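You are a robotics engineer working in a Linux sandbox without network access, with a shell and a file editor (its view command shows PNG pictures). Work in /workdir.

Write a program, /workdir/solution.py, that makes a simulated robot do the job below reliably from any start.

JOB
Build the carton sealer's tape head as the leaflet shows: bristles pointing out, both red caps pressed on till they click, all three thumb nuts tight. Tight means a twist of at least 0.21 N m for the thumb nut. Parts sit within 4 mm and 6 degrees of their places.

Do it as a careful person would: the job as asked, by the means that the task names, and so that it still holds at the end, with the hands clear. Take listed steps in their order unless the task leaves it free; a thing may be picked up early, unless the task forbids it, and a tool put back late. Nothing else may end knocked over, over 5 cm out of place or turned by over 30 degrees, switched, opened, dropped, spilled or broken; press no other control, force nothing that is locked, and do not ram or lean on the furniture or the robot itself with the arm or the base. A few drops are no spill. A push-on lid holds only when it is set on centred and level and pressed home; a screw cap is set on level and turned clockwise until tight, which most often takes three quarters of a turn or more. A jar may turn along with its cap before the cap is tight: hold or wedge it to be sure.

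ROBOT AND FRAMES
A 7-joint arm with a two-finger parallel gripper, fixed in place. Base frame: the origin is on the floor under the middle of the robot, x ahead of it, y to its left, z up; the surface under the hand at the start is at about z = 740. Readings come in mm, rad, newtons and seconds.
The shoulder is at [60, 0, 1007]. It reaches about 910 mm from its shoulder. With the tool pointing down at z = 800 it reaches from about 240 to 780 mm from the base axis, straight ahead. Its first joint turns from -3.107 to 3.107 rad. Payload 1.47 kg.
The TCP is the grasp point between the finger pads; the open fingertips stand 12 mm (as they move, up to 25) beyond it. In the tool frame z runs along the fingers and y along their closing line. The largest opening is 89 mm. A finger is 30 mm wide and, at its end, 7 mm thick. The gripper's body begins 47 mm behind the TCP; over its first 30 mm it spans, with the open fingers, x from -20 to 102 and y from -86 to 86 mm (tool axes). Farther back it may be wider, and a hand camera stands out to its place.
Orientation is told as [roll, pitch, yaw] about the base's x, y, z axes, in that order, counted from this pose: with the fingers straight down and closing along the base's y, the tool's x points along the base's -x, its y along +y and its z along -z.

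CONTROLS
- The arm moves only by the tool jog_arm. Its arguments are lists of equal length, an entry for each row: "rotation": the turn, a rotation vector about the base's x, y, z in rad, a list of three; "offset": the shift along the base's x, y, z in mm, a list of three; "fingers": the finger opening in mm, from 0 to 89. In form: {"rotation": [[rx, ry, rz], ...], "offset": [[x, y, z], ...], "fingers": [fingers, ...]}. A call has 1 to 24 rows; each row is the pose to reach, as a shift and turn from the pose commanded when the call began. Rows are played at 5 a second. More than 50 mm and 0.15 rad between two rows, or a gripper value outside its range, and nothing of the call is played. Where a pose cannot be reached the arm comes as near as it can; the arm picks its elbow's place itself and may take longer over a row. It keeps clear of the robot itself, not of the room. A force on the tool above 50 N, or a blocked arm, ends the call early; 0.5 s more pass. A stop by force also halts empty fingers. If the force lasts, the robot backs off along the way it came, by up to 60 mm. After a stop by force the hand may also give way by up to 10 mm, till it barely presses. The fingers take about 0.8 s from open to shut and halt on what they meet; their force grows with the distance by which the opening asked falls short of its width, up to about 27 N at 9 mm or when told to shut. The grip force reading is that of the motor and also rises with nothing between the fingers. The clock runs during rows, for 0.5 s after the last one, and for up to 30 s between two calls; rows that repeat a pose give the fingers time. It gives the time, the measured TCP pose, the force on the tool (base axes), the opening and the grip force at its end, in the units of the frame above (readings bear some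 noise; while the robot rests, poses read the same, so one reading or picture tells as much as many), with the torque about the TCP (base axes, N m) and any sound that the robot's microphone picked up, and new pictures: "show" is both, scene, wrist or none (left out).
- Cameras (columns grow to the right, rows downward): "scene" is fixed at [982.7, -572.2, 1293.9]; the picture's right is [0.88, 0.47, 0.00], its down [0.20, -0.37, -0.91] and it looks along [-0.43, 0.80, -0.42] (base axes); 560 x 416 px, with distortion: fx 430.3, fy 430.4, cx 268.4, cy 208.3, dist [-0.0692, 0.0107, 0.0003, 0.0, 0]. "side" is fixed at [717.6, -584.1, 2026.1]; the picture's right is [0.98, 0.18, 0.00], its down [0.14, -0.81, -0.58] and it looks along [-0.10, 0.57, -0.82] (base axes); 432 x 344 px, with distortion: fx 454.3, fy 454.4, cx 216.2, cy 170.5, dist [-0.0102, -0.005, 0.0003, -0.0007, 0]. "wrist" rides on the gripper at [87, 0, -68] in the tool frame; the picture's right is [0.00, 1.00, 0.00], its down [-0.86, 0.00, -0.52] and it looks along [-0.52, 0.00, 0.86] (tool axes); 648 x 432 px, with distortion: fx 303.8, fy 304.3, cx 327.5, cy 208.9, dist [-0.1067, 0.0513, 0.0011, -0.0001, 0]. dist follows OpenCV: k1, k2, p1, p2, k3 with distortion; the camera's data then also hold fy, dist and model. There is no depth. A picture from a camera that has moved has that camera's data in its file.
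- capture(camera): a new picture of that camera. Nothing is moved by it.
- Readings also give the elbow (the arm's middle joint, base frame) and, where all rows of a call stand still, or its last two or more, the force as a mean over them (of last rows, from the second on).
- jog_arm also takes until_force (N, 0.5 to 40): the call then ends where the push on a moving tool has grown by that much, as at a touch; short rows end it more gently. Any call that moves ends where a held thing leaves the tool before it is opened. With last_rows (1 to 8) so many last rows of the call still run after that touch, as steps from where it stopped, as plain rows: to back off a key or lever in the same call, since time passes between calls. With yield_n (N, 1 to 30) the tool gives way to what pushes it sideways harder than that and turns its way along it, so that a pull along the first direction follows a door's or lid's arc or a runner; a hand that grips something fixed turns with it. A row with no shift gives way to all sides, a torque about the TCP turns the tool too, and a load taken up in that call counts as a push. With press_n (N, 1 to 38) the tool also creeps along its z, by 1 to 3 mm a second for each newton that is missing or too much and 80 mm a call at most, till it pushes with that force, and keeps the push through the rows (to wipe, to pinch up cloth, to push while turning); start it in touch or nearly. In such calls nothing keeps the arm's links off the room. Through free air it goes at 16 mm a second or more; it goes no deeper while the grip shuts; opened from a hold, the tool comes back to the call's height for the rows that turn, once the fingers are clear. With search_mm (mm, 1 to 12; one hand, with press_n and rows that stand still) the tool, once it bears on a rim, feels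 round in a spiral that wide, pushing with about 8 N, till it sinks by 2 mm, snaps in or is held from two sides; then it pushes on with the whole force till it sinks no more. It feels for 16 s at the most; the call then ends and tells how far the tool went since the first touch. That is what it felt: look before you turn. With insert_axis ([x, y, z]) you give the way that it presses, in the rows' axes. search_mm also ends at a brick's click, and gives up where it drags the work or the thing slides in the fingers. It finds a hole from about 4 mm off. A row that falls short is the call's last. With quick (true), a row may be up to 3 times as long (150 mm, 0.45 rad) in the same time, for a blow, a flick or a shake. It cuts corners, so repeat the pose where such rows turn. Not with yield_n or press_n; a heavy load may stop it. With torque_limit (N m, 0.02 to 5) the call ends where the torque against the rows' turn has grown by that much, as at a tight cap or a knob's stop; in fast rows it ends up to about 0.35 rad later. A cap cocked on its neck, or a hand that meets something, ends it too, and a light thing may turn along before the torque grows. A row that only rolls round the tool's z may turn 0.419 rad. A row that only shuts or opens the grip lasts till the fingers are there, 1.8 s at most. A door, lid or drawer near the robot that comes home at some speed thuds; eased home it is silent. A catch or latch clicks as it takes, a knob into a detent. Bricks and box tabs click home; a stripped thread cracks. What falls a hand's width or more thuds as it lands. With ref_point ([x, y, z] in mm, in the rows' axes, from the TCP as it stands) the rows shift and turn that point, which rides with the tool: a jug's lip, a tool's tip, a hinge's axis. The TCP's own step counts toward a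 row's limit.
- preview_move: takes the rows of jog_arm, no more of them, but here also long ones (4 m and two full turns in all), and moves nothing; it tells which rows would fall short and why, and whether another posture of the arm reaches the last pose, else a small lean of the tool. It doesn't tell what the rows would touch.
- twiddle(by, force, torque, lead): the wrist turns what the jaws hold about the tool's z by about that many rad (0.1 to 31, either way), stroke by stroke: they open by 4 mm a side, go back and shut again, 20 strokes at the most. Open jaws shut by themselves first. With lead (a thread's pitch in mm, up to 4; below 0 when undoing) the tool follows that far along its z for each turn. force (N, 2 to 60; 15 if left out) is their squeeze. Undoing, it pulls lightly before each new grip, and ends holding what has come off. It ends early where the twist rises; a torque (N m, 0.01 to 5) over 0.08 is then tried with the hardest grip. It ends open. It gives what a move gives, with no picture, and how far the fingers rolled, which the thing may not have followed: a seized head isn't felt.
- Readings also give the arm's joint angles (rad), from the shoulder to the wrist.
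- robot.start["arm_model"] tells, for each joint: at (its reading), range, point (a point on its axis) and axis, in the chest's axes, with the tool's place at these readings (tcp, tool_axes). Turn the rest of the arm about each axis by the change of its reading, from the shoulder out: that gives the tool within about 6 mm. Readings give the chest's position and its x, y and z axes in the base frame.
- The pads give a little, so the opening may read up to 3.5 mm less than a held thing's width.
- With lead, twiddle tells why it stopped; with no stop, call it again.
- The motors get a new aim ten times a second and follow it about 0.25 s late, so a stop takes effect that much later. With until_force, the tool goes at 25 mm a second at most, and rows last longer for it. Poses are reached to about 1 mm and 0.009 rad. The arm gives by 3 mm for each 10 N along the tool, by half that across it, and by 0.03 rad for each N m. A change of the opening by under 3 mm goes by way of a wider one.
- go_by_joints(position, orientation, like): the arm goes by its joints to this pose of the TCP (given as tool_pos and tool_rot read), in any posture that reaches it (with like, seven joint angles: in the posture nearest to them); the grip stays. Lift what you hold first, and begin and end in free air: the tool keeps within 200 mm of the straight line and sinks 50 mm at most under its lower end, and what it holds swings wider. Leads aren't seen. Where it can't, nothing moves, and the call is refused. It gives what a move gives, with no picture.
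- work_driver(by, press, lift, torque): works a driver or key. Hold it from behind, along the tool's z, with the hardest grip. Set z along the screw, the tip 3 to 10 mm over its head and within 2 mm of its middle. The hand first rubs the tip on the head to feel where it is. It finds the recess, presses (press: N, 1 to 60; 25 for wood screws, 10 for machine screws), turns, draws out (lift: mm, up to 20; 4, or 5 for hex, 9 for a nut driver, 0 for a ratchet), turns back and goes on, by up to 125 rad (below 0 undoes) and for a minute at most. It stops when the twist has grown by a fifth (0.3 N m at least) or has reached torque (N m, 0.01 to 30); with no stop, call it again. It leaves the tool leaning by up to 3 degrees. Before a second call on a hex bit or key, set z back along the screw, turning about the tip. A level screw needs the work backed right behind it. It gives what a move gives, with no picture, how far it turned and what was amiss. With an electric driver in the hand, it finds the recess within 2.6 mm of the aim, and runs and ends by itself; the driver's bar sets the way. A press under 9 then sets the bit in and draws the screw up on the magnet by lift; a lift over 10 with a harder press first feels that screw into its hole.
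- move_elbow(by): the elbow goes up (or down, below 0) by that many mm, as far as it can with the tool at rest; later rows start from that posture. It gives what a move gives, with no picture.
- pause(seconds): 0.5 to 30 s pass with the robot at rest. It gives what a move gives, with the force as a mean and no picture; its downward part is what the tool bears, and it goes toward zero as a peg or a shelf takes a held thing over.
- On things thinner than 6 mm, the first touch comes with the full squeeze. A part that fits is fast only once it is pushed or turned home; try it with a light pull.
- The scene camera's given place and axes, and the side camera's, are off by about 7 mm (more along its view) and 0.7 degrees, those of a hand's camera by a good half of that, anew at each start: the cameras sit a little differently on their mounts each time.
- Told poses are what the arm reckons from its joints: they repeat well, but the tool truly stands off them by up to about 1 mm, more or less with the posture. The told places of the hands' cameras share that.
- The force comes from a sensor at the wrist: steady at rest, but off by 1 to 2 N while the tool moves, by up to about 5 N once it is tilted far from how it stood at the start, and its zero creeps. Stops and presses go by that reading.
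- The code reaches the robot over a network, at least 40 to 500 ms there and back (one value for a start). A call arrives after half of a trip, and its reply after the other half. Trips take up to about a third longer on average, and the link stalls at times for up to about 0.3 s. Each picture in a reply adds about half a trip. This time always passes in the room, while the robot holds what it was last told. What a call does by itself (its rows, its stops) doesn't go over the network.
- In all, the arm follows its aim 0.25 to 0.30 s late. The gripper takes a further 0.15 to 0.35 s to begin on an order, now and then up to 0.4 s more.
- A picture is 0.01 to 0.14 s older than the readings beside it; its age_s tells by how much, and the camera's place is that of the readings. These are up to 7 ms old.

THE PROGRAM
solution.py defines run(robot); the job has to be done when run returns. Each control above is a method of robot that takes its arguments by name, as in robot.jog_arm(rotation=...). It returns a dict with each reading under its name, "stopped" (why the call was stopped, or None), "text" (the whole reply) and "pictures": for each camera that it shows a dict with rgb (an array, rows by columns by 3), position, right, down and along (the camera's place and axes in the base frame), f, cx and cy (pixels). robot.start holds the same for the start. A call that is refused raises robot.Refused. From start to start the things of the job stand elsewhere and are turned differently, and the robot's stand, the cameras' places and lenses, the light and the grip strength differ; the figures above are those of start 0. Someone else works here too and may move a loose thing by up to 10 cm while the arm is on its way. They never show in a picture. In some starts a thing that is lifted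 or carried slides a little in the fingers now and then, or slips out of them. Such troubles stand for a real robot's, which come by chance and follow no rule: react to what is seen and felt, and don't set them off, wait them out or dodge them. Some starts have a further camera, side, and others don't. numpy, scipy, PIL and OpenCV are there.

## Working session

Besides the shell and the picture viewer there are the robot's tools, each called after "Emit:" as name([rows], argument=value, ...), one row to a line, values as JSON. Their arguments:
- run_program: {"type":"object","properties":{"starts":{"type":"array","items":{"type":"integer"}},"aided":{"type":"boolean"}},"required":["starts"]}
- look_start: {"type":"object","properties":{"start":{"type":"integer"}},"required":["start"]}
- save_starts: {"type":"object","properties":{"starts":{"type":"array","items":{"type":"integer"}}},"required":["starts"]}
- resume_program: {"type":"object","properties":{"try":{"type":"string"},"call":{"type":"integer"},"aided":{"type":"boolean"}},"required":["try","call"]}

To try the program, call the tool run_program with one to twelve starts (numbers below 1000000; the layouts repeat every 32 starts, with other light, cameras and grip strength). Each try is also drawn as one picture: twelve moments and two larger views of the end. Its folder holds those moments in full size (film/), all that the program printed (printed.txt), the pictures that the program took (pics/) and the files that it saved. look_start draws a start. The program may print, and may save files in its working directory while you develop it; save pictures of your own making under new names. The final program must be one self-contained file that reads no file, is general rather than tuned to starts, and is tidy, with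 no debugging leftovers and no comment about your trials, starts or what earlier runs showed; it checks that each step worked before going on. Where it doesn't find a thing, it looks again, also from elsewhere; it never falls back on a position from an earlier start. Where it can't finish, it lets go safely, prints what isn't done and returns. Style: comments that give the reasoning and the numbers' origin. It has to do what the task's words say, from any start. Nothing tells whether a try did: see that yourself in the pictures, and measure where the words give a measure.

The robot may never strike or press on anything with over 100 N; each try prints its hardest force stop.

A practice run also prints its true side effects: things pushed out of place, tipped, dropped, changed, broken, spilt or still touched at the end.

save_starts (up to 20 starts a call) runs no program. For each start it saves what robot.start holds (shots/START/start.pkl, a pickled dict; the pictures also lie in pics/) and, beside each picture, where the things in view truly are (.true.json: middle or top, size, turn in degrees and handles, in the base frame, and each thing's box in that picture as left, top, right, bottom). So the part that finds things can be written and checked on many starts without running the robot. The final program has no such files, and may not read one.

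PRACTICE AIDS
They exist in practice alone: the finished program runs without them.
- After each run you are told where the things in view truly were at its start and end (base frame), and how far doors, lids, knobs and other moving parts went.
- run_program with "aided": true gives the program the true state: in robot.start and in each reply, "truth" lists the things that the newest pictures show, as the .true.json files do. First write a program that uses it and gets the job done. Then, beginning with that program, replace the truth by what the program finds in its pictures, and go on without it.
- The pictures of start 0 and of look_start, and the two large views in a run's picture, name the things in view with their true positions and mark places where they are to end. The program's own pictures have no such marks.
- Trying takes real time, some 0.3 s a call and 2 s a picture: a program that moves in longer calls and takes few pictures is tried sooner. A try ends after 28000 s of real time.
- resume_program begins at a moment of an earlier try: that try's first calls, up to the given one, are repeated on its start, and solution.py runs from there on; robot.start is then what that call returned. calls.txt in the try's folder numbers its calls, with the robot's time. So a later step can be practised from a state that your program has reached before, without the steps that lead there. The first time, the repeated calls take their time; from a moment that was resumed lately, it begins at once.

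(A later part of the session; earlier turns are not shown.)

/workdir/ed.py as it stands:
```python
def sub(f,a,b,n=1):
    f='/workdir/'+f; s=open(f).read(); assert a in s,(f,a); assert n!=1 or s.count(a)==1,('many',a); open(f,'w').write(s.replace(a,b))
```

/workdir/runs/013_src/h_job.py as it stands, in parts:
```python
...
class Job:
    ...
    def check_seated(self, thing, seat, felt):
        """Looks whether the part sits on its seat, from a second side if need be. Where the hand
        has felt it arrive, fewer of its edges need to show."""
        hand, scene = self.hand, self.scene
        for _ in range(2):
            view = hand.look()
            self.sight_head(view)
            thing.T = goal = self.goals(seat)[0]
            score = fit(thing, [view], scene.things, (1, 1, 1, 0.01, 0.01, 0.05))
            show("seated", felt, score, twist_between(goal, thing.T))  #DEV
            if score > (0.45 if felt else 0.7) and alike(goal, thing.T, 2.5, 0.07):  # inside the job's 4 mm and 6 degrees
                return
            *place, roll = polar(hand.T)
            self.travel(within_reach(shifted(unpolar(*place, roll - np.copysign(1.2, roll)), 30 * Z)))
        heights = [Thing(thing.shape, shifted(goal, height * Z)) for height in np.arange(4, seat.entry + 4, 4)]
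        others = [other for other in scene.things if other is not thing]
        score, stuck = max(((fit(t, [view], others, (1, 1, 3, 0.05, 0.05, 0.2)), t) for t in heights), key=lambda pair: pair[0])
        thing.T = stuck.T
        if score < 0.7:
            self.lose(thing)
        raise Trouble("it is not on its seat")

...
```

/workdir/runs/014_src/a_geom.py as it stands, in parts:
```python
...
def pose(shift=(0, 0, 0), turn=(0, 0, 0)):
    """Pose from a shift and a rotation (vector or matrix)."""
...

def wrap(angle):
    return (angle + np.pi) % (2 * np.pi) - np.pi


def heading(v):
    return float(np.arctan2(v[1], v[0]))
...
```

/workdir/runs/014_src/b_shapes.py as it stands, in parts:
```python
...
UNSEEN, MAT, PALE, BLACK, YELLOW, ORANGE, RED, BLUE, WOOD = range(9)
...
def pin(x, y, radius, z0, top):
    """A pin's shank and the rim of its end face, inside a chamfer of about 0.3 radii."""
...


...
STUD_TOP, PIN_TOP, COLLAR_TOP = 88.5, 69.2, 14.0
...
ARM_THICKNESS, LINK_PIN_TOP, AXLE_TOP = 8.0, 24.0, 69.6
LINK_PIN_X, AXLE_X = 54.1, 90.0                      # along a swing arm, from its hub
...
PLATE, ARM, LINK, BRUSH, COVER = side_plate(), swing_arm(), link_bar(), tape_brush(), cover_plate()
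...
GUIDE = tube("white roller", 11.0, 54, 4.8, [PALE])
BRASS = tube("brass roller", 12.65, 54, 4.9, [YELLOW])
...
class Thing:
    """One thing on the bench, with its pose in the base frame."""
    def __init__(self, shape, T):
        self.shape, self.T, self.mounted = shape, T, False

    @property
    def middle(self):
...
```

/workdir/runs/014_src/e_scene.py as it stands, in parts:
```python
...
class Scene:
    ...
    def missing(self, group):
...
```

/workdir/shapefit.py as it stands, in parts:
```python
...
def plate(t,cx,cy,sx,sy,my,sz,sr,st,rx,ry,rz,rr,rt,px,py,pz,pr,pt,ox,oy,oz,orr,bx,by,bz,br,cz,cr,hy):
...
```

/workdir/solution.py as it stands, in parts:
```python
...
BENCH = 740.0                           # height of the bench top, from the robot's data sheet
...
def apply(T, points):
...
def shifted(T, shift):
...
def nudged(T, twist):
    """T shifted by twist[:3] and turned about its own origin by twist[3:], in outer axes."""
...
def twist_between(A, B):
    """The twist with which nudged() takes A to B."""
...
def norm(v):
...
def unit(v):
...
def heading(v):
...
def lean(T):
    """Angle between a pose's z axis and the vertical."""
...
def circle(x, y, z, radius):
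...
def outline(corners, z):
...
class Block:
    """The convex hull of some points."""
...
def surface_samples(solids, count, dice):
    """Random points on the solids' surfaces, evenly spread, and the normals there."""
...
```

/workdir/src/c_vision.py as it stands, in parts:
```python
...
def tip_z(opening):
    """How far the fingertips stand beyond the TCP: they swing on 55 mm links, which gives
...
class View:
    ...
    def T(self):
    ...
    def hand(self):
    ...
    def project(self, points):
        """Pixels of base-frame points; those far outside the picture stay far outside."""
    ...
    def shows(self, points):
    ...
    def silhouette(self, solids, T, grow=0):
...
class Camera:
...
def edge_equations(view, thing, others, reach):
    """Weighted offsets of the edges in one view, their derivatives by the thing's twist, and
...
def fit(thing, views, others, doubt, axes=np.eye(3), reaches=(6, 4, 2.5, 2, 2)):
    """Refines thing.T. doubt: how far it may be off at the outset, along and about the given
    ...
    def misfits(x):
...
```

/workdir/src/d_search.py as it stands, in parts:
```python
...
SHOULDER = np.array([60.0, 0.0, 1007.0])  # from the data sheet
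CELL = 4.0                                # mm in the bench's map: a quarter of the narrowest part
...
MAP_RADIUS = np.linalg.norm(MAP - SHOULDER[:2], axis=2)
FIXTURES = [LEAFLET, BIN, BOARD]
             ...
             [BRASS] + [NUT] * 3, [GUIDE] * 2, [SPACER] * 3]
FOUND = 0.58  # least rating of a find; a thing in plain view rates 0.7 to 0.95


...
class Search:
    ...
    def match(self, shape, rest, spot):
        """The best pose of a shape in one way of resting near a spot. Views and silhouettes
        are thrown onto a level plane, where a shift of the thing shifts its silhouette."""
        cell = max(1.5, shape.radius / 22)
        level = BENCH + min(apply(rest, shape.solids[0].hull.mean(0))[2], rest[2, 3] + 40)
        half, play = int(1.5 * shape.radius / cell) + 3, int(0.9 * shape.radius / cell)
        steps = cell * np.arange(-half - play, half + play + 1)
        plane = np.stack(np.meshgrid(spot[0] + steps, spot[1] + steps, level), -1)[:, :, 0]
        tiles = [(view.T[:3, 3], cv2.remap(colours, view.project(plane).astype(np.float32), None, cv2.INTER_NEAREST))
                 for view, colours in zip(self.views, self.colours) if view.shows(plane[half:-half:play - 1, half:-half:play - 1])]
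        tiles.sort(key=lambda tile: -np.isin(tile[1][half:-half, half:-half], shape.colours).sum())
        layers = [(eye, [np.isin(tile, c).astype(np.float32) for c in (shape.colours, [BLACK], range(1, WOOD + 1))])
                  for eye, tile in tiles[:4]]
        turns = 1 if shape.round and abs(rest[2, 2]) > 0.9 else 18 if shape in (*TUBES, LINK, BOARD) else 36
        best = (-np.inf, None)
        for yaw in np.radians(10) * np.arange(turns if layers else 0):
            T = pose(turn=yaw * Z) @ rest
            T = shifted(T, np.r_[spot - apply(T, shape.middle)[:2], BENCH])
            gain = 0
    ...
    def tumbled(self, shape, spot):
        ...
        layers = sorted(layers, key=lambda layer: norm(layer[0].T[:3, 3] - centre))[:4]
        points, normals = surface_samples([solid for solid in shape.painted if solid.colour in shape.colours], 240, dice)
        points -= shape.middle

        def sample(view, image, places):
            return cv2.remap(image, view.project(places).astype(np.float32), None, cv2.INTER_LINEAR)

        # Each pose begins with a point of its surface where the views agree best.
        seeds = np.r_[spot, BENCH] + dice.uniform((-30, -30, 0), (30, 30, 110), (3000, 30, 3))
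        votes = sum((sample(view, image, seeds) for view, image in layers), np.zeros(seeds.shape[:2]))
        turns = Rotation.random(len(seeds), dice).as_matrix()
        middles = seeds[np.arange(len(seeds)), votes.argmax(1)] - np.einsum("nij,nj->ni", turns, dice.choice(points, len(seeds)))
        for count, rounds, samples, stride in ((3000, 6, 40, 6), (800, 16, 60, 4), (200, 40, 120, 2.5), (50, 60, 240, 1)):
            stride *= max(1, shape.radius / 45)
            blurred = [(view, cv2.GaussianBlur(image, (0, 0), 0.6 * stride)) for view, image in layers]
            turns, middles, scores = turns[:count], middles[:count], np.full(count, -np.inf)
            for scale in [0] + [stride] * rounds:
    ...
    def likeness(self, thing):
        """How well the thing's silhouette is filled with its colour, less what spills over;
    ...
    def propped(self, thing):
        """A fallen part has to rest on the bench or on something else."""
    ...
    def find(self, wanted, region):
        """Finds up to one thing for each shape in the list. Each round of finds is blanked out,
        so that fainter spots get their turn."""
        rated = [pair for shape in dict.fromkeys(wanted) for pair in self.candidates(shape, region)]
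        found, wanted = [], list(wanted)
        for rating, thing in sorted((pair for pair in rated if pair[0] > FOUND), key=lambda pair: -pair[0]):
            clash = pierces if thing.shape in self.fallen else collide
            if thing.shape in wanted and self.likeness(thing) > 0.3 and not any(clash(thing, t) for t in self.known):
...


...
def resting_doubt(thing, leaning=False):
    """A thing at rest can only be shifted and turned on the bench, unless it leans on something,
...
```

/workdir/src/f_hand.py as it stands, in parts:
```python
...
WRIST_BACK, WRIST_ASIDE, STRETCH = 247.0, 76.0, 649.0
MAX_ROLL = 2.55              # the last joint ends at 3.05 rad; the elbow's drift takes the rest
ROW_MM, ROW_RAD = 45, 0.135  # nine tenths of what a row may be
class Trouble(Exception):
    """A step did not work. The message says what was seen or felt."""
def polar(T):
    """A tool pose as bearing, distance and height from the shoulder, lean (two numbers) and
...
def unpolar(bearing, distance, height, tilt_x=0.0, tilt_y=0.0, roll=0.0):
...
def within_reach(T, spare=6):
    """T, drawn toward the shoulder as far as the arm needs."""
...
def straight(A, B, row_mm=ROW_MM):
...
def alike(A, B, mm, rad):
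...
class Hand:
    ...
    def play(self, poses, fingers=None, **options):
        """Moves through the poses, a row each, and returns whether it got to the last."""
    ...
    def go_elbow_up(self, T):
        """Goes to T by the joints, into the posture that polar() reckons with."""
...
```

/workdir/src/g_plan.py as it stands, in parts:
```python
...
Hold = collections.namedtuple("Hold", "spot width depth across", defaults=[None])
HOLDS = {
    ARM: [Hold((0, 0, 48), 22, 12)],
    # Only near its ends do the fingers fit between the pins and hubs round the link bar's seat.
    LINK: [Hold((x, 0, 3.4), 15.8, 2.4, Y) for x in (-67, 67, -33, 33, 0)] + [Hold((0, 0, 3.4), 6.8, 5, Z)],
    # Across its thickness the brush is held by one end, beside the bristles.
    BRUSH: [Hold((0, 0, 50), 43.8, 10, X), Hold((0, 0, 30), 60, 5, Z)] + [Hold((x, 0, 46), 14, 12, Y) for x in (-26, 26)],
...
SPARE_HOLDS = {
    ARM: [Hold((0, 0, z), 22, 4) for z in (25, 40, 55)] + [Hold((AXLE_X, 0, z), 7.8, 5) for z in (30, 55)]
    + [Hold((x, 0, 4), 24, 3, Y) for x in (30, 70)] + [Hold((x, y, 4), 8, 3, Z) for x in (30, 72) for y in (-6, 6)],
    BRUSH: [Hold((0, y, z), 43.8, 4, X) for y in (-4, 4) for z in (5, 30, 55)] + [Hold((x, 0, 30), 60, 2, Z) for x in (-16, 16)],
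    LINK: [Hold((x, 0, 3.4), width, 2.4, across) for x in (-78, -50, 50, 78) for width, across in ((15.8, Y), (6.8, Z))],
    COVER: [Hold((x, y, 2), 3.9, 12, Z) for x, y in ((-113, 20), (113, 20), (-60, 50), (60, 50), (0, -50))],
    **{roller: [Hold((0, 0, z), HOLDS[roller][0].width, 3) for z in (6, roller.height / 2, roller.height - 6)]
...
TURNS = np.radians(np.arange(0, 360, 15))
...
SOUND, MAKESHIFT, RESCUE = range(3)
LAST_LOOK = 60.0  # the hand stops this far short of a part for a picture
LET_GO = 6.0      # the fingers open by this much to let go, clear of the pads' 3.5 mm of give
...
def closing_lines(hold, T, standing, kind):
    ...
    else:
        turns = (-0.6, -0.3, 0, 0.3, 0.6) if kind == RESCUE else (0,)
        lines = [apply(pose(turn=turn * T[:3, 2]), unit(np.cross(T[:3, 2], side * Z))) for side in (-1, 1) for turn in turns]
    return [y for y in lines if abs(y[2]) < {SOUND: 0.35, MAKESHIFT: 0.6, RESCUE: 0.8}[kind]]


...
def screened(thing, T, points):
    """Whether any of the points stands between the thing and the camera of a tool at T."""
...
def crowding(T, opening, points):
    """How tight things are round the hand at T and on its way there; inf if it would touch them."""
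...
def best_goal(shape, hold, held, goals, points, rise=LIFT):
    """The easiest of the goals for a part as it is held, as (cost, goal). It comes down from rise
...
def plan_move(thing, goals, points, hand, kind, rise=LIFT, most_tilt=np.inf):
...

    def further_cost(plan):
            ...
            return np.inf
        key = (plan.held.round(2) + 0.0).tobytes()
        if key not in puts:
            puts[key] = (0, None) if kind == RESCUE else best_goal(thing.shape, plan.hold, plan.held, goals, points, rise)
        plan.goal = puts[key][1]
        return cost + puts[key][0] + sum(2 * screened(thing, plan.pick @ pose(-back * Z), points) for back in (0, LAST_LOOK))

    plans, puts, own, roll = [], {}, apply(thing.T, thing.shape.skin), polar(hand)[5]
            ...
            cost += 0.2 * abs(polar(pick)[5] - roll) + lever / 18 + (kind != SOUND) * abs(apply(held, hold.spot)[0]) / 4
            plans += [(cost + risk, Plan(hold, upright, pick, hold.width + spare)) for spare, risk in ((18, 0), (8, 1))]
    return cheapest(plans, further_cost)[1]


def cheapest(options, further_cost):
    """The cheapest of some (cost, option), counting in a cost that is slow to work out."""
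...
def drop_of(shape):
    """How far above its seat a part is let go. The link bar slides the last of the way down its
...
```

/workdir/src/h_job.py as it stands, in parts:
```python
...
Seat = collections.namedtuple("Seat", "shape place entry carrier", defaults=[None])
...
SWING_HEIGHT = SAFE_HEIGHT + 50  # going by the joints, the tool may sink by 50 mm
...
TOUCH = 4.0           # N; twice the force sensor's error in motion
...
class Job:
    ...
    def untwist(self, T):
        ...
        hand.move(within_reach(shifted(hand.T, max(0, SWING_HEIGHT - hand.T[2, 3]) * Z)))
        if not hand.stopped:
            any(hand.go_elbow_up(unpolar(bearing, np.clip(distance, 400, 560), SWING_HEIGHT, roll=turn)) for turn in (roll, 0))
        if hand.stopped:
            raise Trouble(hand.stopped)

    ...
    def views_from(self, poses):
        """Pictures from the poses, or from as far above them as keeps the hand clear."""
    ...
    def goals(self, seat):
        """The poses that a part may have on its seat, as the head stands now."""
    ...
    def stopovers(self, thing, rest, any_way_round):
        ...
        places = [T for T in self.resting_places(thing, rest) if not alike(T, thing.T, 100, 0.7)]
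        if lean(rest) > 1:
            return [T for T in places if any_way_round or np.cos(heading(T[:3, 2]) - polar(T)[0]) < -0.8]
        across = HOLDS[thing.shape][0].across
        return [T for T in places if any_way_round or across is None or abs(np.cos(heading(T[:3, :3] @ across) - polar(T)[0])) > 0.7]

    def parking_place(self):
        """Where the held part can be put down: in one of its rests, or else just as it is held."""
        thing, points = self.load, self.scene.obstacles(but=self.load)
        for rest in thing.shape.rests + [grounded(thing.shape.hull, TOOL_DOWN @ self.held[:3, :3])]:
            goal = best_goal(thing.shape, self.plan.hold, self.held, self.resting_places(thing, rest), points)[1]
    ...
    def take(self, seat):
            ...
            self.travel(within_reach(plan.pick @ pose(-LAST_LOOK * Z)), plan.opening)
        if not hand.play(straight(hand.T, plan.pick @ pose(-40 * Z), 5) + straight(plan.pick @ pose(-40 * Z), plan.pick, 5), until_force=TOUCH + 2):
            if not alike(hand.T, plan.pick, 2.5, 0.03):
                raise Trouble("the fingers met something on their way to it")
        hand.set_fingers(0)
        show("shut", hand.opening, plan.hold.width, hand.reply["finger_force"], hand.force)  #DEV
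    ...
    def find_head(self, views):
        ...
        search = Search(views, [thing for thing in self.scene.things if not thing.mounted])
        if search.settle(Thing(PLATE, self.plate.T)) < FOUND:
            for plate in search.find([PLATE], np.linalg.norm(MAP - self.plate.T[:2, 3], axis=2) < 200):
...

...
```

View /tmp/a.png

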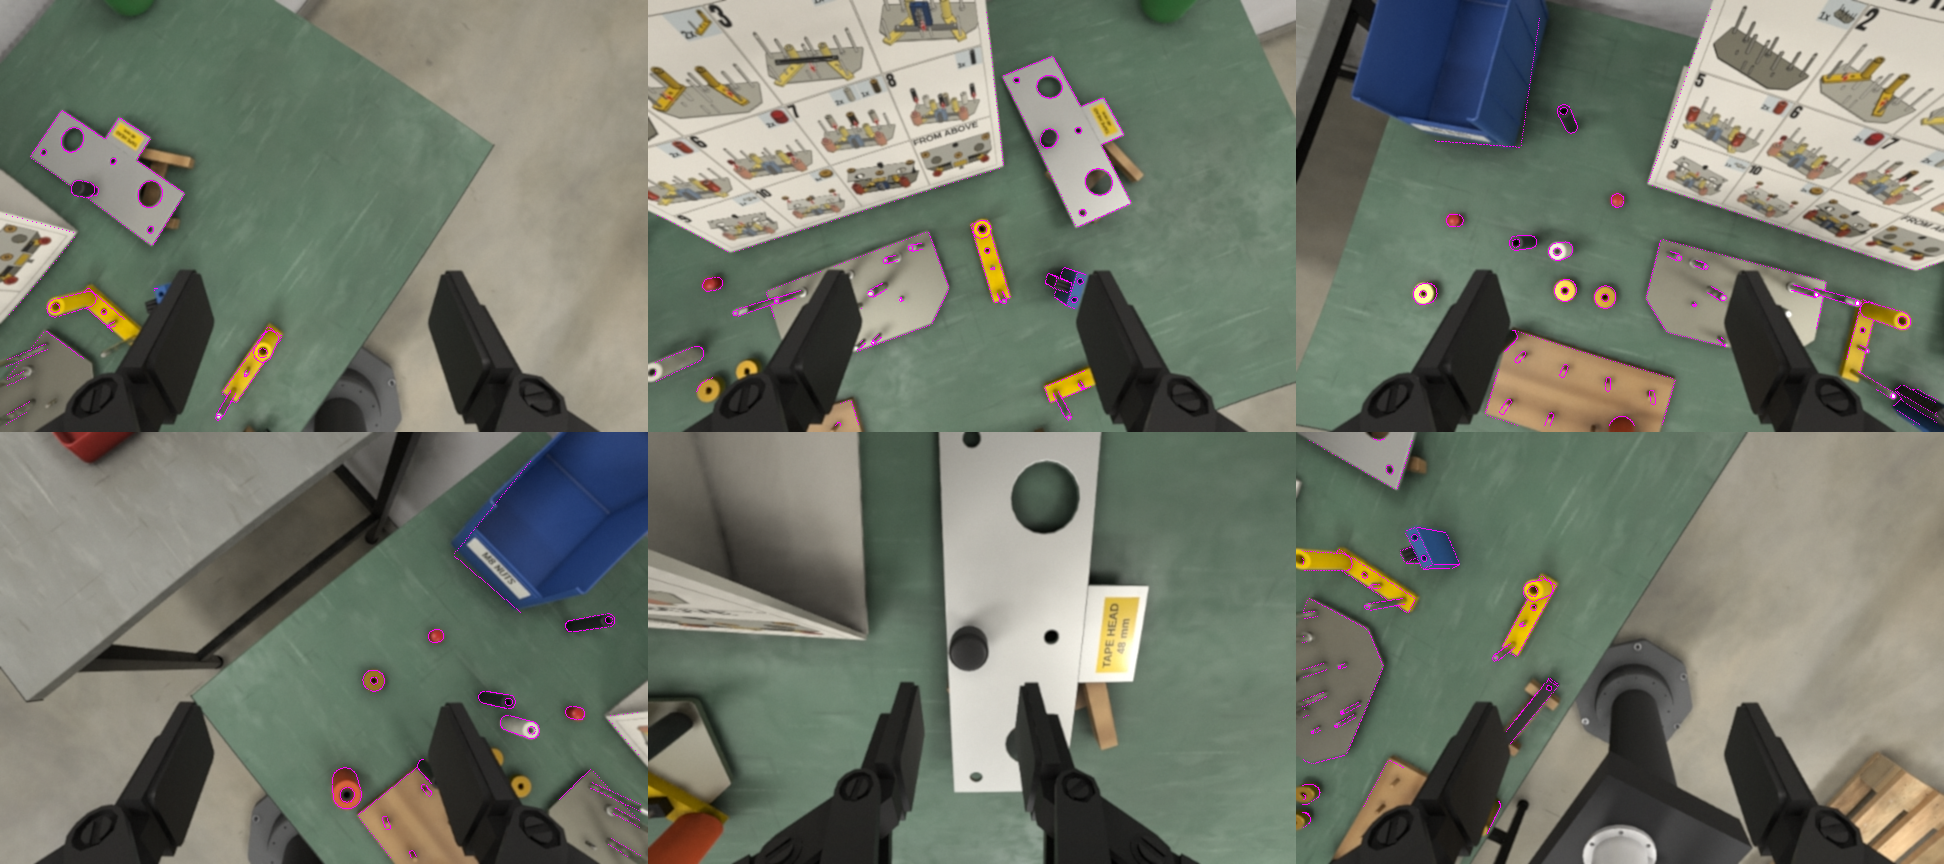

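```bash
cd /workdir && export OMP_NUM_THREADS=1 && cat > /tmp/e2.py <<'E'
import sys;sys.path.insert(0,'/workdir')
from ed import sub
sub('src/a_geom.py','''def wrap(angle):
    return (angle + np.pi) % (2 * np.pi) - np.pi


''','')
sub('src/d_search.py','''FOUND = 0.58  # least rating of a find; a thing in plain view rates 0.7 to 0.95
''','''# Least rating of a find. A part in plain view rates 0.75 to 0.95, and a patch of glare up to 0.6.
# Less is asked of fixtures, whose models are rough, and of fallen parts, which may be half hidden.
FOUND, BARELY_FOUND = 0.66, 0.58
''')
sub('src/d_search.py','''        for rating, thing in sorted((pair for pair in rated if pair[0] > FOUND), key=lambda pair: -pair[0]):
''','''        rated = [(r, t) for r, t in rated if r > (BARELY_FOUND if t.shape in (*FIXTURES, *self.fallen) else FOUND)]
        for rating, thing in sorted(rated, key=lambda pair: -pair[0]):
''')
sub('src/h_job.py','self.plate.T)) < FOUND:','self.plate.T)) < BARELY_FOUND:')
sub('src/b_shapes.py','''        self.shape, self.T, self.mounted = shape, T, False
''','''        self.shape, self.T, self.mounted = shape, T, False
        self.tried = []  # the tool poses from which the hand has reached for it
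''')
sub('src/g_plan.py','''            plans += [(cost + risk,''','''            cost += 3 * sum(alike(pick, earlier, 10, 0.5) for earlier in thing.tried)  # these didn't get it away
            plans += [(cost + risk,''')
sub('src/h_job.py','''        if not hand.play(straight(hand.T, plan.pick @ pose(-40 * Z), 5) + straight(plan.pick @ pose(-40 * Z), plan.pick, 5), until_force=TOUCH + 2):
            if not alike(hand.T, plan.pick, 2.5, 0.03):
                raise Trouble("the fingers met something on their way to it")
''','''        thing.tried.append(plan.pick)
        in_line = plan.pick @ pose(-40 * Z)
        arrived = hand.play(straight(hand.T, in_line, 5) + straight(in_line, plan.pick, 5), until_force=TOUCH + 2)
        if not arrived and not alike(hand.T, plan.pick, 2.5, 0.03):
            raise Trouble("the fingers met something on their way to it")
''')
E
python3 /tmp/e2.py; python3 build.py final; python3 undef.py; awk 'length>120{print FILENAME":"FNR": "$0}' src/*.py | grep -v '#DEV'
```

```text
1862 lines
undefined []
unused ['_', 'run']
attrs unused set()
long 38 lines 1862
src/b_shapes.py:71:     shanks, ends = zip(pin(LINK_PIN_X, 0, 2.5, ARM_THICKNESS, LINK_PIN_TOP), pin(AXLE_X, 0, 3.9, ARM_THICKNESS, AXLE_TOP))
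src/c_vision.py:22:     return [Block([(x * half, side * (opening / 2 + out), tip_z(opening) - up) for half, out, up in rows for x in (-1, 1)])
src/c_vision.py:204:         J, offsets, found = (np.concatenate(rows) for rows in zip(*[edge_equations(v, thing, others, reach) for v in views]))
src/c_vision.py:205:         thing.T = nudged(thing.T, np.linalg.solve(J.T @ J + prior, J.T @ offsets - prior @ twist_between(first, thing.T)))
src/c_vision.py:248:     best = least_squares(lambda x: np.r_[misfits(x).ravel(), x[3:] / stated], np.zeros(9), x_scale="jac", loss="soft_l1")
src/d_search.py:53:             self.pixels[height] = [cv2.resize(view.project(points).astype(np.float32), None, fx=5, fy=5) for view in self.views]
src/d_search.py:73:         own, round_about = cv2.GaussianBlur(share * region, (0, 0), width / 4), cv2.blur(share, (int(4 * shape.radius / CELL),) * 2)
src/d_search.py:90:                  for view, colours in zip(self.views, self.colours) if view.shows(plane[half:-half:play - 1, half:-half:play - 1])]
src/d_search.py:123:         points, normals = surface_samples([solid for solid in shape.painted if solid.colour in shape.colours], 240, dice)
src/d_search.py:133:         middles = seeds[np.arange(len(seeds)), votes.argmax(1)] - np.einsum("nij,nj->ni", turns, dice.choice(points, len(seeds)))
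src/d_search.py:134:         for count, rounds, samples, stride in ((3000, 6, 40, 6), (800, 16, 60, 4), (200, 40, 120, 2.5), (50, 60, 240, 1)):
src/d_search.py:147:                 turns[better], middles[better], scores[better] = new_turns[better], new_middles[better], new_scores[better]
src/d_search.py:163:                 (left, top), (right, bottom) = np.maximum(pixels.min(0) - 12, 0).astype(int), (pixels.max(0) + 12).astype(int)
src/d_search.py:164:                 body, colours = (a[top:bottom, left:right] for a in (view.silhouette(thing.shape.painted, thing.T), colours))
src/d_search.py:170:                 counts += [filled, len(inner), np.isin(ring, thing.shape.colours).sum(), max((ring != UNSEEN).sum(), len(ring) / 2)]
src/d_search.py:182:         return 0.5 * (fit(thing, views, self.known, resting_doubt(thing, leaning), reaches=reaches) + self.likeness(thing))
src/d_search.py:214:             yield from ((rating - 0.03, t) for rating, t in rated if self.propped(t))  # more freedom always fits a little better
src/e_scene.py:42:                 if likeness < 0.55 and not (likeness > 0.1 and fit(thing, views, self.things, resting_doubt(thing)) > 0.7):
src/e_scene.py:55:                 found = search.find(self.missing(group), region if group[0] in FIXTURES else region & (MAP_RADIUS < 1000))
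src/f_hand.py:49:     rows = max(np.linalg.norm(rates[:, :3], axis=1).max() / row_mm, np.linalg.norm(rates[:, 3:], axis=1).max() / ROW_RAD)
src/g_plan.py:15:     BRUSH: [Hold((0, 0, 50), 43.8, 10, X), Hold((0, 0, 30), 60, 5, Z)] + [Hold((x, 0, 46), 14, 12, Y) for x in (-26, 26)],
src/g_plan.py:30:     BRUSH: [Hold((0, y, z), 43.8, 4, X) for y in (-4, 4) for z in (5, 30, 55)] + [Hold((x, 0, 30), 60, 2, Z) for x in (-16, 16)],
src/g_plan.py:31:     LINK: [Hold((x, 0, 3.4), width, 2.4, across) for x in (-78, -50, 50, 78) for width, across in ((15.8, Y), (6.8, Z))],
src/g_plan.py:72:         lines = [unit(np.cross(T[:3, 2], (np.cos(a), np.sin(a), 0))) for a in heading(apply(T, hold.spot) - SHOULDER) + TURNS]
src/g_plan.py:75:         lines = [apply(pose(turn=turn * T[:3, 2]), unit(np.cross(T[:3, 2], side * Z))) for side in (-1, 1) for turn in turns]
src/g_plan.py:111:     if least < 3 or abs(roll) + 0.9 * abs(sideways) > MAX_ROLL or distance + WRIST_BACK * np.sin(inward) < 185 or inward > 0.8:
src/g_plan.py:132:     return cheapest(options, lambda goal: crowding(shifted(goal, drop_of(shape) * Z) @ inv(held), hold.width + LET_GO, points))
src/g_plan.py:145:             puts[key] = (0, None) if kind == RESCUE else best_goal(thing.shape, plan.hold, plan.held, goals, points, rise)
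src/g_plan.py:147:         return cost + puts[key][0] + sum(2 * screened(thing, plan.pick @ pose(-back * Z), points) for back in (0, LAST_LOOK))
src/h_job.py:18:     *(Seat(shape, pose((x, 41.5, COLLAR_TOP)), PIN_TOP - COLLAR_TOP) for shape, x in ((GUIDE, -72), (GUIDE, 72), (BRASS, 0))),
src/h_job.py:42:         self.asides = itertools.cycle((0.0, 0.25, -0.25, 0.12, -0.12))  # rad: each survey sees the bench from other places
src/h_job.py:53:             any(hand.go_elbow_up(unpolar(bearing, np.clip(distance, 400, 560), SWING_HEIGHT, roll=turn)) for turn in (roll, 0))
src/h_job.py:70:             A, B = (end if end[2, 3] >= height else within_reach(shifted(end, (height - end[2, 3]) * Z)) for end in (hand.T, T))
src/h_job.py:114:                 close = self.views_from([unpolar(*polar(plate.T)[:2], 890, roll=roll + aside) @ pose(10 * X) for roll in (-2, 0, 2)])
src/h_job.py:147:         return [T for T in places if any_way_round or across is None or abs(np.cos(heading(T[:3, :3] @ across) - polar(T)[0])) > 0.7]
src/h_job.py:252:         return self.load is not None and "left the tool" not in self.hand.stopped and self.hand.opening > self.plan.hold.width - 4
src/h_job.py:471:         guesses = [Thing(seat.shape, shifted(self.goals(seat)[0], height * Z)) for height in np.arange(0, seat.entry + 4, 4)]
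src/z_run.py:11:         print("The tape head is built: every part was seen on its seat, the caps are pressed on and the nuts are tight.")
```

```bash
cd /workdir && export OMP_NUM_THREADS=1 && cp -r src /tmp/src_before_tidy && cat > /tmp/e3.py <<'E'
import sys;sys.path.insert(0,'/workdir')
from ed import sub
sub('src/b_shapes.py','''    shanks, ends = zip(pin(LINK_PIN_X, 0, 2.5, ARM_THICKNESS, LINK_PIN_TOP), pin(AXLE_X, 0, 3.9, ARM_THICKNESS, AXLE_TOP))
    edges = [outline(bar.corners, ARM_THICKNESS), circle(0, 0, 60.8, 5.6),
             circle(30, 0, ARM_THICKNESS, 3.6), *ends]
''','''    shanks, ends = zip(pin(LINK_PIN_X, 0, 2.5, ARM_THICKNESS, LINK_PIN_TOP),
                       pin(AXLE_X, 0, 3.9, ARM_THICKNESS, AXLE_TOP))
    edges = [outline(bar.corners, ARM_THICKNESS), circle(0, 0, 60.8, 5.6), circle(30, 0, ARM_THICKNESS, 3.6), *ends]
''')
f='src/c_vision.py'
sub(f,'''    return [Block([(x * half, side * (opening / 2 + out), tip_z(opening) - up) for half, out, up in rows for x in (-1, 1)])
''','''    tip = tip_z(opening)
    return [Block([(x * half, side * (opening / 2 + out), tip - up) for half, out, up in rows for x in (-1, 1)])
''')
sub(f,'''        J, offsets, found = (np.concatenate(rows) for rows in zip(*[edge_equations(v, thing, others, reach) for v in views]))
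        thing.T = nudged(thing.T, np.linalg.solve(J.T @ J + prior, J.T @ offsets - prior @ twist_between(first, thing.T)))
''','''        equations = [edge_equations(view, thing, others, reach) for view in views]
        J, offsets, found = (np.concatenate(rows) for rows in zip(*equations))
        step = np.linalg.solve(J.T @ J + prior, J.T @ offsets - prior @ twist_between(first, thing.T))
        thing.T = nudged(thing.T, step)
''')
sub(f,'''    best = least_squares(lambda x: np.r_[misfits(x).ravel(), x[3:] / stated], np.zeros(9), x_scale="jac", loss="soft_l1")
''','''    best = least_squares(lambda x: np.r_[misfits(x).ravel(), x[3:] / stated], np.zeros(9),
                         x_scale="jac", loss="soft_l1")
''')
f='src/d_search.py'
sub(f,'''            self.pixels[height] = [cv2.resize(view.project(points).astype(np.float32), None, fx=5, fy=5) for view in self.views]
''','''            self.pixels[height] = [cv2.resize(view.project(points).astype(np.float32), None, fx=5, fy=5)
                                   for view in self.views]
''')
sub(f,'''        own, round_about = cv2.GaussianBlur(share * region, (0, 0), width / 4), cv2.blur(share, (int(4 * shape.radius / CELL),) * 2)
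''','''        own = cv2.GaussianBlur(share * region, (0, 0), width / 4)
        round_about = cv2.blur(share, (int(4 * shape.radius / CELL),) * 2)
''')
sub(f,'''        tiles = [(view.T[:3, 3], cv2.remap(colours, view.project(plane).astype(np.float32), None, cv2.INTER_NEAREST))
                 for view, colours in zip(self.views, self.colours) if view.shows(plane[half:-half:play - 1, half:-half:play - 1])]
''','''        core = plane[half:-half:play - 1, half:-half:play - 1]
        tiles = [(view.T[:3, 3], cv2.remap(colours, view.project(plane).astype(np.float32), None, cv2.INTER_NEAREST))
                 for view, colours in zip(self.views, self.colours) if view.shows(core)]
''')
sub(f,'''        points, normals = surface_samples([solid for solid in shape.painted if solid.colour in shape.colours], 240, dice)
''','''        points, normals = surface_samples([s for s in shape.painted if s.colour in shape.colours], 240, dice)
''')
sub(f,'''        middles = seeds[np.arange(len(seeds)), votes.argmax(1)] - np.einsum("nij,nj->ni", turns, dice.choice(points, len(seeds)))
        for count, rounds, samples, stride in ((3000, 6, 40, 6), (800, 16, 60, 4), (200, 40, 120, 2.5), (50, 60, 240, 1)):
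''','''        seeds = seeds[np.arange(len(seeds)), votes.argmax(1)]
        middles = seeds - np.einsum("nij,nj->ni", turns, dice.choice(points, len(seeds)))
        for count, rounds, samples, stride in SWARM:
''')
sub(f,'''FOUND, BARELY_FOUND = 0.66, 0.58
''','''FOUND, BARELY_FOUND = 0.66, 0.58
# Stages of the search for a fallen part, each about as much work: poses, rounds, surface points, mm a step.
SWARM = [(3000, 6, 40, 6), (800, 16, 60, 4), (200, 40, 120, 2.5), (50, 60, 240, 1)]
''')
sub(f,'(30, 30, 110), (3000, 30, 3))','(30, 30, 110), (SWARM[0][0], 30, 3))')
sub(f,'''                turns[better], middles[better], scores[better] = new_turns[better], new_middles[better], new_scores[better]
''','''                turns[better], middles[better] = new_turns[better], new_middles[better]
                scores = np.maximum(scores, new_scores)
''')
sub(f,'''                (left, top), (right, bottom) = np.maximum(pixels.min(0) - 12, 0).astype(int), (pixels.max(0) + 12).astype(int)
                body, colours = (a[top:bottom, left:right] for a in (view.silhouette(thing.shape.painted, thing.T), colours))
''','''                left, top, right, bottom = np.r_[np.maximum(pixels.min(0) - 12, 0), pixels.max(0) + 12].astype(int)
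                window = np.s_[top:bottom, left:right]
                body, colours = view.silhouette(thing.shape.painted, thing.T)[window], colours[window]
''')
sub(f,'''                counts += [filled, len(inner), np.isin(ring, thing.shape.colours).sum(), max((ring != UNSEEN).sum(), len(ring) / 2)]
''','''                spilt = np.isin(ring, thing.shape.colours).sum()
                counts += [filled, len(inner), spilt, max((ring != UNSEEN).sum(), len(ring) / 2)]
''')
sub(f,'''        return 0.5 * (fit(thing, views, self.known, resting_doubt(thing, leaning), reaches=reaches) + self.likeness(thing))
''','''        edges_found = fit(thing, views, self.known, resting_doubt(thing, leaning), reaches=reaches)
        return (edges_found + self.likeness(thing)) / 2
''')
sub(f,'''            yield from ((rating - 0.03, t) for rating, t in rated if self.propped(t))  # more freedom always fits a little better
''','''            # More freedom always fits a little better, so these poses are marked down.
            yield from ((rating - 0.03, t) for rating, t in rated if self.propped(t))
''')
f='src/e_scene.py'
sub(f,'''                if likeness < 0.55 and not (likeness > 0.1 and fit(thing, views, self.things, resting_doubt(thing)) > 0.7):
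''','''                if likeness < 0.1 or likeness < 0.55 and fit(thing, views, self.things, resting_doubt(thing)) < 0.7:
''')
sub(f,'''                found = search.find(self.missing(group), region if group[0] in FIXTURES else region & (MAP_RADIUS < 1000))
''','''                reach = np.inf if group[0] in FIXTURES else 1000  # no part is laid out beyond the arm's 910 mm
                found = search.find(self.missing(group), region & (MAP_RADIUS < reach))
''')
sub('src/f_hand.py','''    rows = max(np.linalg.norm(rates[:, :3], axis=1).max() / row_mm, np.linalg.norm(rates[:, 3:], axis=1).max() / ROW_RAD)
''','''    rows = max(max(norm(rate[:3]) / row_mm, norm(rate[3:]) / ROW_RAD) for rate in rates)
''')
f='src/g_plan.py'
sub(f,'''Hold((0, 0, 30), 60, 5, Z)] + [Hold((x, 0, 46), 14, 12, Y) for x in (-26, 26)],
''','''Hold((0, 0, 30), 60, 5, Z),
            *(Hold((x, 0, 46), 14, 12, Y) for x in (-26, 26))],
''')
sub(f,'''    ARM: [Hold((0, 0, z), 22, 4) for z in (25, 40, 55)] + [Hold((AXLE_X, 0, z), 7.8, 5) for z in (30, 55)]
    + [Hold((x, 0, 4), 24, 3, Y) for x in (30, 70)] + [Hold((x, y, 4), 8, 3, Z) for x in (30, 72) for y in (-6, 6)],
    BRUSH: [Hold((0, y, z), 43.8, 4, X) for y in (-4, 4) for z in (5, 30, 55)] + [Hold((x, 0, 30), 60, 2, Z) for x in (-16, 16)],
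    LINK: [Hold((x, 0, 3.4), width, 2.4, across) for x in (-78, -50, 50, 78) for width, across in ((15.8, Y), (6.8, Z))],
''','''    ARM: [*(Hold((0, 0, z), 22, 4) for z in (25, 40, 55)),
          *(Hold((AXLE_X, 0, z), 7.8, 5) for z in (30, 55)),
          *(Hold((x, 0, 4), 24, 3, Y) for x in (30, 70)),
          *(Hold((x, y, 4), 8, 3, Z) for x in (30, 72) for y in (-6, 6))],
    BRUSH: [*(Hold((0, y, z), 43.8, 4, X) for y in (-4, 4) for z in (5, 30, 55)),
            *(Hold((x, 0, 30), 60, 2, Z) for x in (-16, 16))],
    LINK: [Hold((x, 0, 3.4), width, 2.4, way) for x in (-78, -50, 50, 78) for width, way in ((15.8, Y), (6.8, Z))],
''')
sub(f,'''        lines = [unit(np.cross(T[:3, 2], (np.cos(a), np.sin(a), 0))) for a in heading(apply(T, hold.spot) - SHOULDER) + TURNS]
''','''        angles = heading(apply(T, hold.spot) - SHOULDER) + TURNS
        lines = [unit(np.cross(T[:3, 2], (np.cos(angle), np.sin(angle), 0))) for angle in angles]
''')
sub(f,'''        turns = (-0.6, -0.3, 0, 0.3, 0.6) if kind == RESCUE else (0,)
        lines = [apply(pose(turn=turn * T[:3, 2]), unit(np.cross(T[:3, 2], side * Z))) for side in (-1, 1) for turn in turns]
''','''        level, turns = unit(np.cross(T[:3, 2], Z)), (-0.6, -0.3, 0, 0.3, 0.6) if kind == RESCUE else (0,)
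        lines = [apply(pose(turn=turn * T[:3, 2]), side * level) for side in (-1, 1) for turn in turns]
''')
sub(f,'''    if least < 3 or abs(roll) + 0.9 * abs(sideways) > MAX_ROLL or distance + WRIST_BACK * np.sin(inward) < 185 or inward > 0.8:
''','''    folded = distance + WRIST_BACK * np.sin(inward) < 185 or inward > 0.8
    if least < 3 or folded or abs(roll) + 0.9 * abs(sideways) > MAX_ROLL:
''')
sub(f,'''    return cheapest(options, lambda goal: crowding(shifted(goal, drop_of(shape) * Z) @ inv(held), hold.width + LET_GO, points))
''','''    drop = drop_of(shape) * Z
    return cheapest(options, lambda goal: crowding(shifted(goal, drop) @ inv(held), hold.width + LET_GO, points))
''')
sub(f,'''        key = (plan.held.round(2) + 0.0).tobytes()
        if key not in puts:
            puts[key] = (0, None) if kind == RESCUE else best_goal(thing.shape, plan.hold, plan.held, goals, points, rise)
        plan.goal = puts[key][1]
        return cost + puts[key][0] + sum(2 * screened(thing, plan.pick @ pose(-back * Z), points) for back in (0, LAST_LOOK))
''','''        cost += sum(2 * screened(thing, plan.pick @ pose(-back * Z), points) for back in (0, LAST_LOOK))
        if kind == RESCUE:
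            return cost
        key = (plan.held.round(2) + 0.0).tobytes()
        if key not in puts:
            puts[key] = best_goal(thing.shape, plan.hold, plan.held, goals, points, rise)
        plan.goal = puts[key][1]
        return cost + puts[key][0]
''')
f='src/h_job.py'
sub(f,'''    *(Seat(shape, pose((x, 41.5, COLLAR_TOP)), PIN_TOP - COLLAR_TOP) for shape, x in ((GUIDE, -72), (GUIDE, 72), (BRASS, 0))),
''','''    *(Seat(GUIDE, pose((x, 41.5, COLLAR_TOP)), PIN_TOP - COLLAR_TOP) for x in (-72, 72)),
    Seat(BRASS, pose((0, 41.5, COLLAR_TOP)), PIN_TOP - COLLAR_TOP),
''')
sub(f,"# rad: each survey sees the bench from other places","# rad: each survey looks from other places")
sub(f,'''        if not hand.stopped:
            any(hand.go_elbow_up(unpolar(bearing, np.clip(distance, 400, 560), SWING_HEIGHT, roll=turn)) for turn in (roll, 0))
''','''        for turn in (roll, 0):
            if hand.stopped or hand.go_elbow_up(unpolar(bearing, np.clip(distance, 400, 560), SWING_HEIGHT, roll=turn)):
                break
''')
sub(f,'''            A, B = (end if end[2, 3] >= height else within_reach(shifted(end, (height - end[2, 3]) * Z)) for end in (hand.T, T))
''','''            A, B = (end if end[2, 3] >= height else within_reach(shifted(end, (height - end[2, 3]) * Z))
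                    for end in (hand.T, T))
''')
sub(f,'''                close = self.views_from([unpolar(*polar(plate.T)[:2], 890, roll=roll + aside) @ pose(10 * X) for roll in (-2, 0, 2)])
''','''                close = self.views_from([unpolar(*polar(plate.T)[:2], BENCH + 150, roll=roll + aside) @ pose(10 * X)
                                         for roll in (-2, 0, 2)])
''')
sub(f,'''        if lean(rest) > 1:
            return [T for T in places if any_way_round or np.cos(heading(T[:3, 2]) - polar(T)[0]) < -0.8]
        across = HOLDS[thing.shape][0].across
        return [T for T in places if any_way_round or across is None or abs(np.cos(heading(T[:3, :3] @ across) - polar(T)[0])) > 0.7]
''','''        across = HOLDS[thing.shape][0].across
        if not any_way_round and lean(rest) > 1:
            return [T for T in places if np.cos(heading(T[:3, 2]) - polar(T)[0]) < -0.8]
        if not any_way_round and across is not None:
            return [T for T in places if abs(np.cos(heading(T[:3, :3] @ across) - polar(T)[0])) > 0.7]
        return places
''')
sub(f,'''        return self.load is not None and "left the tool" not in self.hand.stopped and self.hand.opening > self.plan.hold.width - 4
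''','''        if self.load is None or "left the tool" in self.hand.stopped:
            return False
        return self.hand.opening > self.plan.hold.width - 4  # the pads give by up to 3.5 mm
''')
sub(f,'''        guesses = [Thing(seat.shape, shifted(self.goals(seat)[0], height * Z)) for height in np.arange(0, seat.entry + 4, 4)]
''','''        goal = self.goals(seat)[0]
        guesses = [Thing(seat.shape, shifted(goal, height * Z)) for height in np.arange(0, seat.entry + 4, 4)]
''')
sub('src/z_run.py','''"The tape head is built: every part was seen on its seat, the caps are pressed on and the nuts are tight."''','''"The tape head is built: each part was seen on its seat, the caps are pressed on, the nuts are tight."''')
E
python3 /tmp/e3.py; python3 build.py final; python3 undef.py; awk 'length>120{print FILENAME":"FNR": "$0}' src/*.py | grep -v '#DEV'; head -30 solution.py; cat build.py; cat t_plan.py | head -40
```

```text
1897 lines
undefined []
unused ['run', '_']
attrs unused set()
long 0 lines 1897
import collections
import functools
import itertools

import cv2
import numpy as np
from numpy.linalg import inv
from scipy import ndimage
from scipy.optimize import least_squares
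from scipy.spatial import ConvexHull
from scipy.spatial.transform import Rotation

# ----------------------------------------------------------------------------------------
# Poses: 4 x 4 matrices, mm and rad.
# ----------------------------------------------------------------------------------------

BENCH = 740.0                           # height of the bench top, from the robot's data sheet
X, Y, Z = np.eye(3)
TOOL_DOWN = np.diag([-1.0, 1.0, -1.0])  # the tool's axes at roll = pitch = yaw = 0


def pose(shift=(0, 0, 0), turn=(0, 0, 0)):
    """Pose from a shift and a rotation (vector or matrix)."""
    T = np.eye(4)
    turn = np.asarray(turn, float)
    T[:3, :3] = turn if turn.ndim == 2 else cv2.Rodrigues(turn)[0]
    T[:3, 3] = shift
    return T


import glob,sys
src=''.join(open(f).read() for f in sorted(glob.glob('/workdir/src/*.py')))
if 'final' in sys.argv: src=''.join(l for l in src.splitlines(True) if not l.rstrip().endswith('#DEV'))
else:
    for a in sys.argv[1:]: src+='\n'+open(a).read()
    src+=open('/workdir/dev.py').read()
compile(src,'s','exec');open('/workdir/solution.py','w').write(src);print(src.count('\n'),'lines')
"""t_plan.py [-v] starts... : plans the whole job on true layouts"""
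from replay import *
show=lib.show
def layout(s):
    class R: start=dict(tool_pos=[500,0,1000],tool_rot=[0,0,3.14],opening=89,ft_force=[0,0,0],stopped=None);start['joint angles']=[0]*7;start['pictures']=dict(wrist=pic('/workdir/start0/pics/000_wrist.png'))
    j=Job(R);S=j.scene
    for t in truth(s):
        sh=TN[t['name']];T=pose(turn=np.radians(t['yaw'])*Z)
        if sh in TUBES and t['tilt']>45: T=T@pose(turn=np.pi/2*Y)
        T=shifted(T,np.array(t['centre'])-apply(T,sh.middle))
        low=apply(T,sh.hull)[:,2].min()-BENCH-(1.1 if sh in TUBES and t['tilt']<45 else 0)
        T=shifted(T,(min((0,9,16),key=lambda l:abs(l-low))-low)*Z)
        S.things.append(Thing(sh,T))
    j.plate=S.all(PLATE)[0];j.plate.mounted=True
    b=polar(j.plate.T)[0];u=np.array([np.cos(b),np.sin(b)]);rel=MAP-SHOULDER[:2]
    S.top[:]=(rel@u>230)&(rel@u<1000)&(abs(rel@[-u[1],u[0]])<640);S.mat[:]=S.top
    rng=np.random.default_rng(s)
    for g in INVENTORY:
        for sh in S.missing(g):
            while sh not in FIXTURES:
                T=pose((*unpolar(b+rng.uniform(-.7,.7),rng.uniform(300,820),0)[:2,3],BENCH))
                if np.linalg.norm(S.obstacles()[:,:2]-T[:2,3],axis=1).min()>sh.radius+10: S.things.append(Thing(sh,T));break
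    return j
if __name__=='__main__':
  for s in [int(a) for a in sys.argv[1:] if a!='-v']:
    j=layout(s);out=[];t00=time.time()
    for seat in SEATS:
        for n in range(5):
            t0=time.time()
            try: t,p,ok=j.choose(seat)
            except Trouble as e:
                t=j.scene.loose(seat.shape)[0];out.append(f'{seat.shape.name}: {e} {polar(t.T)[:2].round(1)}');break
            P=j.scene.obstacles(t)
            if '-v' in sys.argv: show(seat.shape.name,ok,time.time()-t0,polar(p.pick),polar(p.put),p.opening-p.hold.width,clearance(p.pick,p.opening,P),clearance(shifted(p.put,drop_of(t.shape)*Z),p.hold.width+LET_GO,P))
            j.hand.T=p.put
            if ok:
                tl=np.degrees(np.pi-lean(p.put))
                if n or tl>5: out.append(f'{seat.shape.name.split()[0]}+{n}/{tl:.0f}')
                break
            t.T=p.goal
```

```bash
cd /workdir && export OMP_NUM_THREADS=1 OPENBLAS_NUM_THREADS=1 && python3 - <<'E'
s=open('src/a_geom.py').read()
doc='''"""Builds the carton sealer's tape head as its leaflet shows.

The wrist camera surveys the bench and is calibrated on the side plate. Every part has a small
solid model, which is placed roughly by its colour and then finely by its edges. The parts go on
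in the leaflet's order, each in the same way: plan a grip that clears its neighbours at both
ends, look again from close by, take it, line it up in a picture that shows both it and the
head, feel it onto its pin, and look whether it sits. The caps are pressed till they click; the
nuts are run down and then tried with a measured twist. After any setback the hand is freed,
the bench is searched afresh and the step is begun again.
"""

'''
open('src/a_geom.py','w').write(doc+s)
E
(timeout 500 python3 t_plan.py 1 5 26 > /tmp/p.txt 2>&1 &) ; timeout 500 python3 t_stock.py runs/014_start57 runs/014_start59 runs/014_start60 runs/014_start53; timeout 300 python3 t_drop.py runs/014_start54 2>&1 | tail -5; cat /tmp/p.txt
```

```text
runs/014_start57 Trouble('the side plate was not found')
014_start59 13 72s mount [ 86.65   0.07 -67.68] missing [] low [(0.83, 'link b'), (0.85, 'white ')] err [(1.7, 'tape b'), (2.2, 'cover ')]
014_start60 13 74s mount [ 86.73  -0.02 -67.73] missing [] low [(0.75, 'tape b'), (0.81, 'black ')] err [(1.4, 'swing '), (2.2, 'cover ')]
014_start53 13 78s mount [ 86.67  -0.24 -67.48] missing [] low [(0.8, 'tape b'), (0.82, 'link b')] err [(1.8, 'swing '), (2.5, 'cover ')]
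014_start54 58 ['swing arm'] 31s swing arm 0.89 lean 91 h -0.0 err None |  k0 lean0 t25/66 (0, 0, 48) w22 a8 d8.0 |  k0 SEAT t0/0 (0, 0, 48) w22 a-0 d12.0 plan 5s
1 52 caps/nuts r [639, 657, 533, 558, 582] ['red+2/0', 'white+0/28', 'brass+0/12', 'cover+0/25', 'thumb+1/0']
5 70 caps/nuts r [481, 544, 586, 647, 561] ['swing+0/25', 'orange+1/0', 'black+0/25', 'cover+1/0']
26 61 caps/nuts r [517, 583, 408, 502, 488] ['orange+1/0']
```

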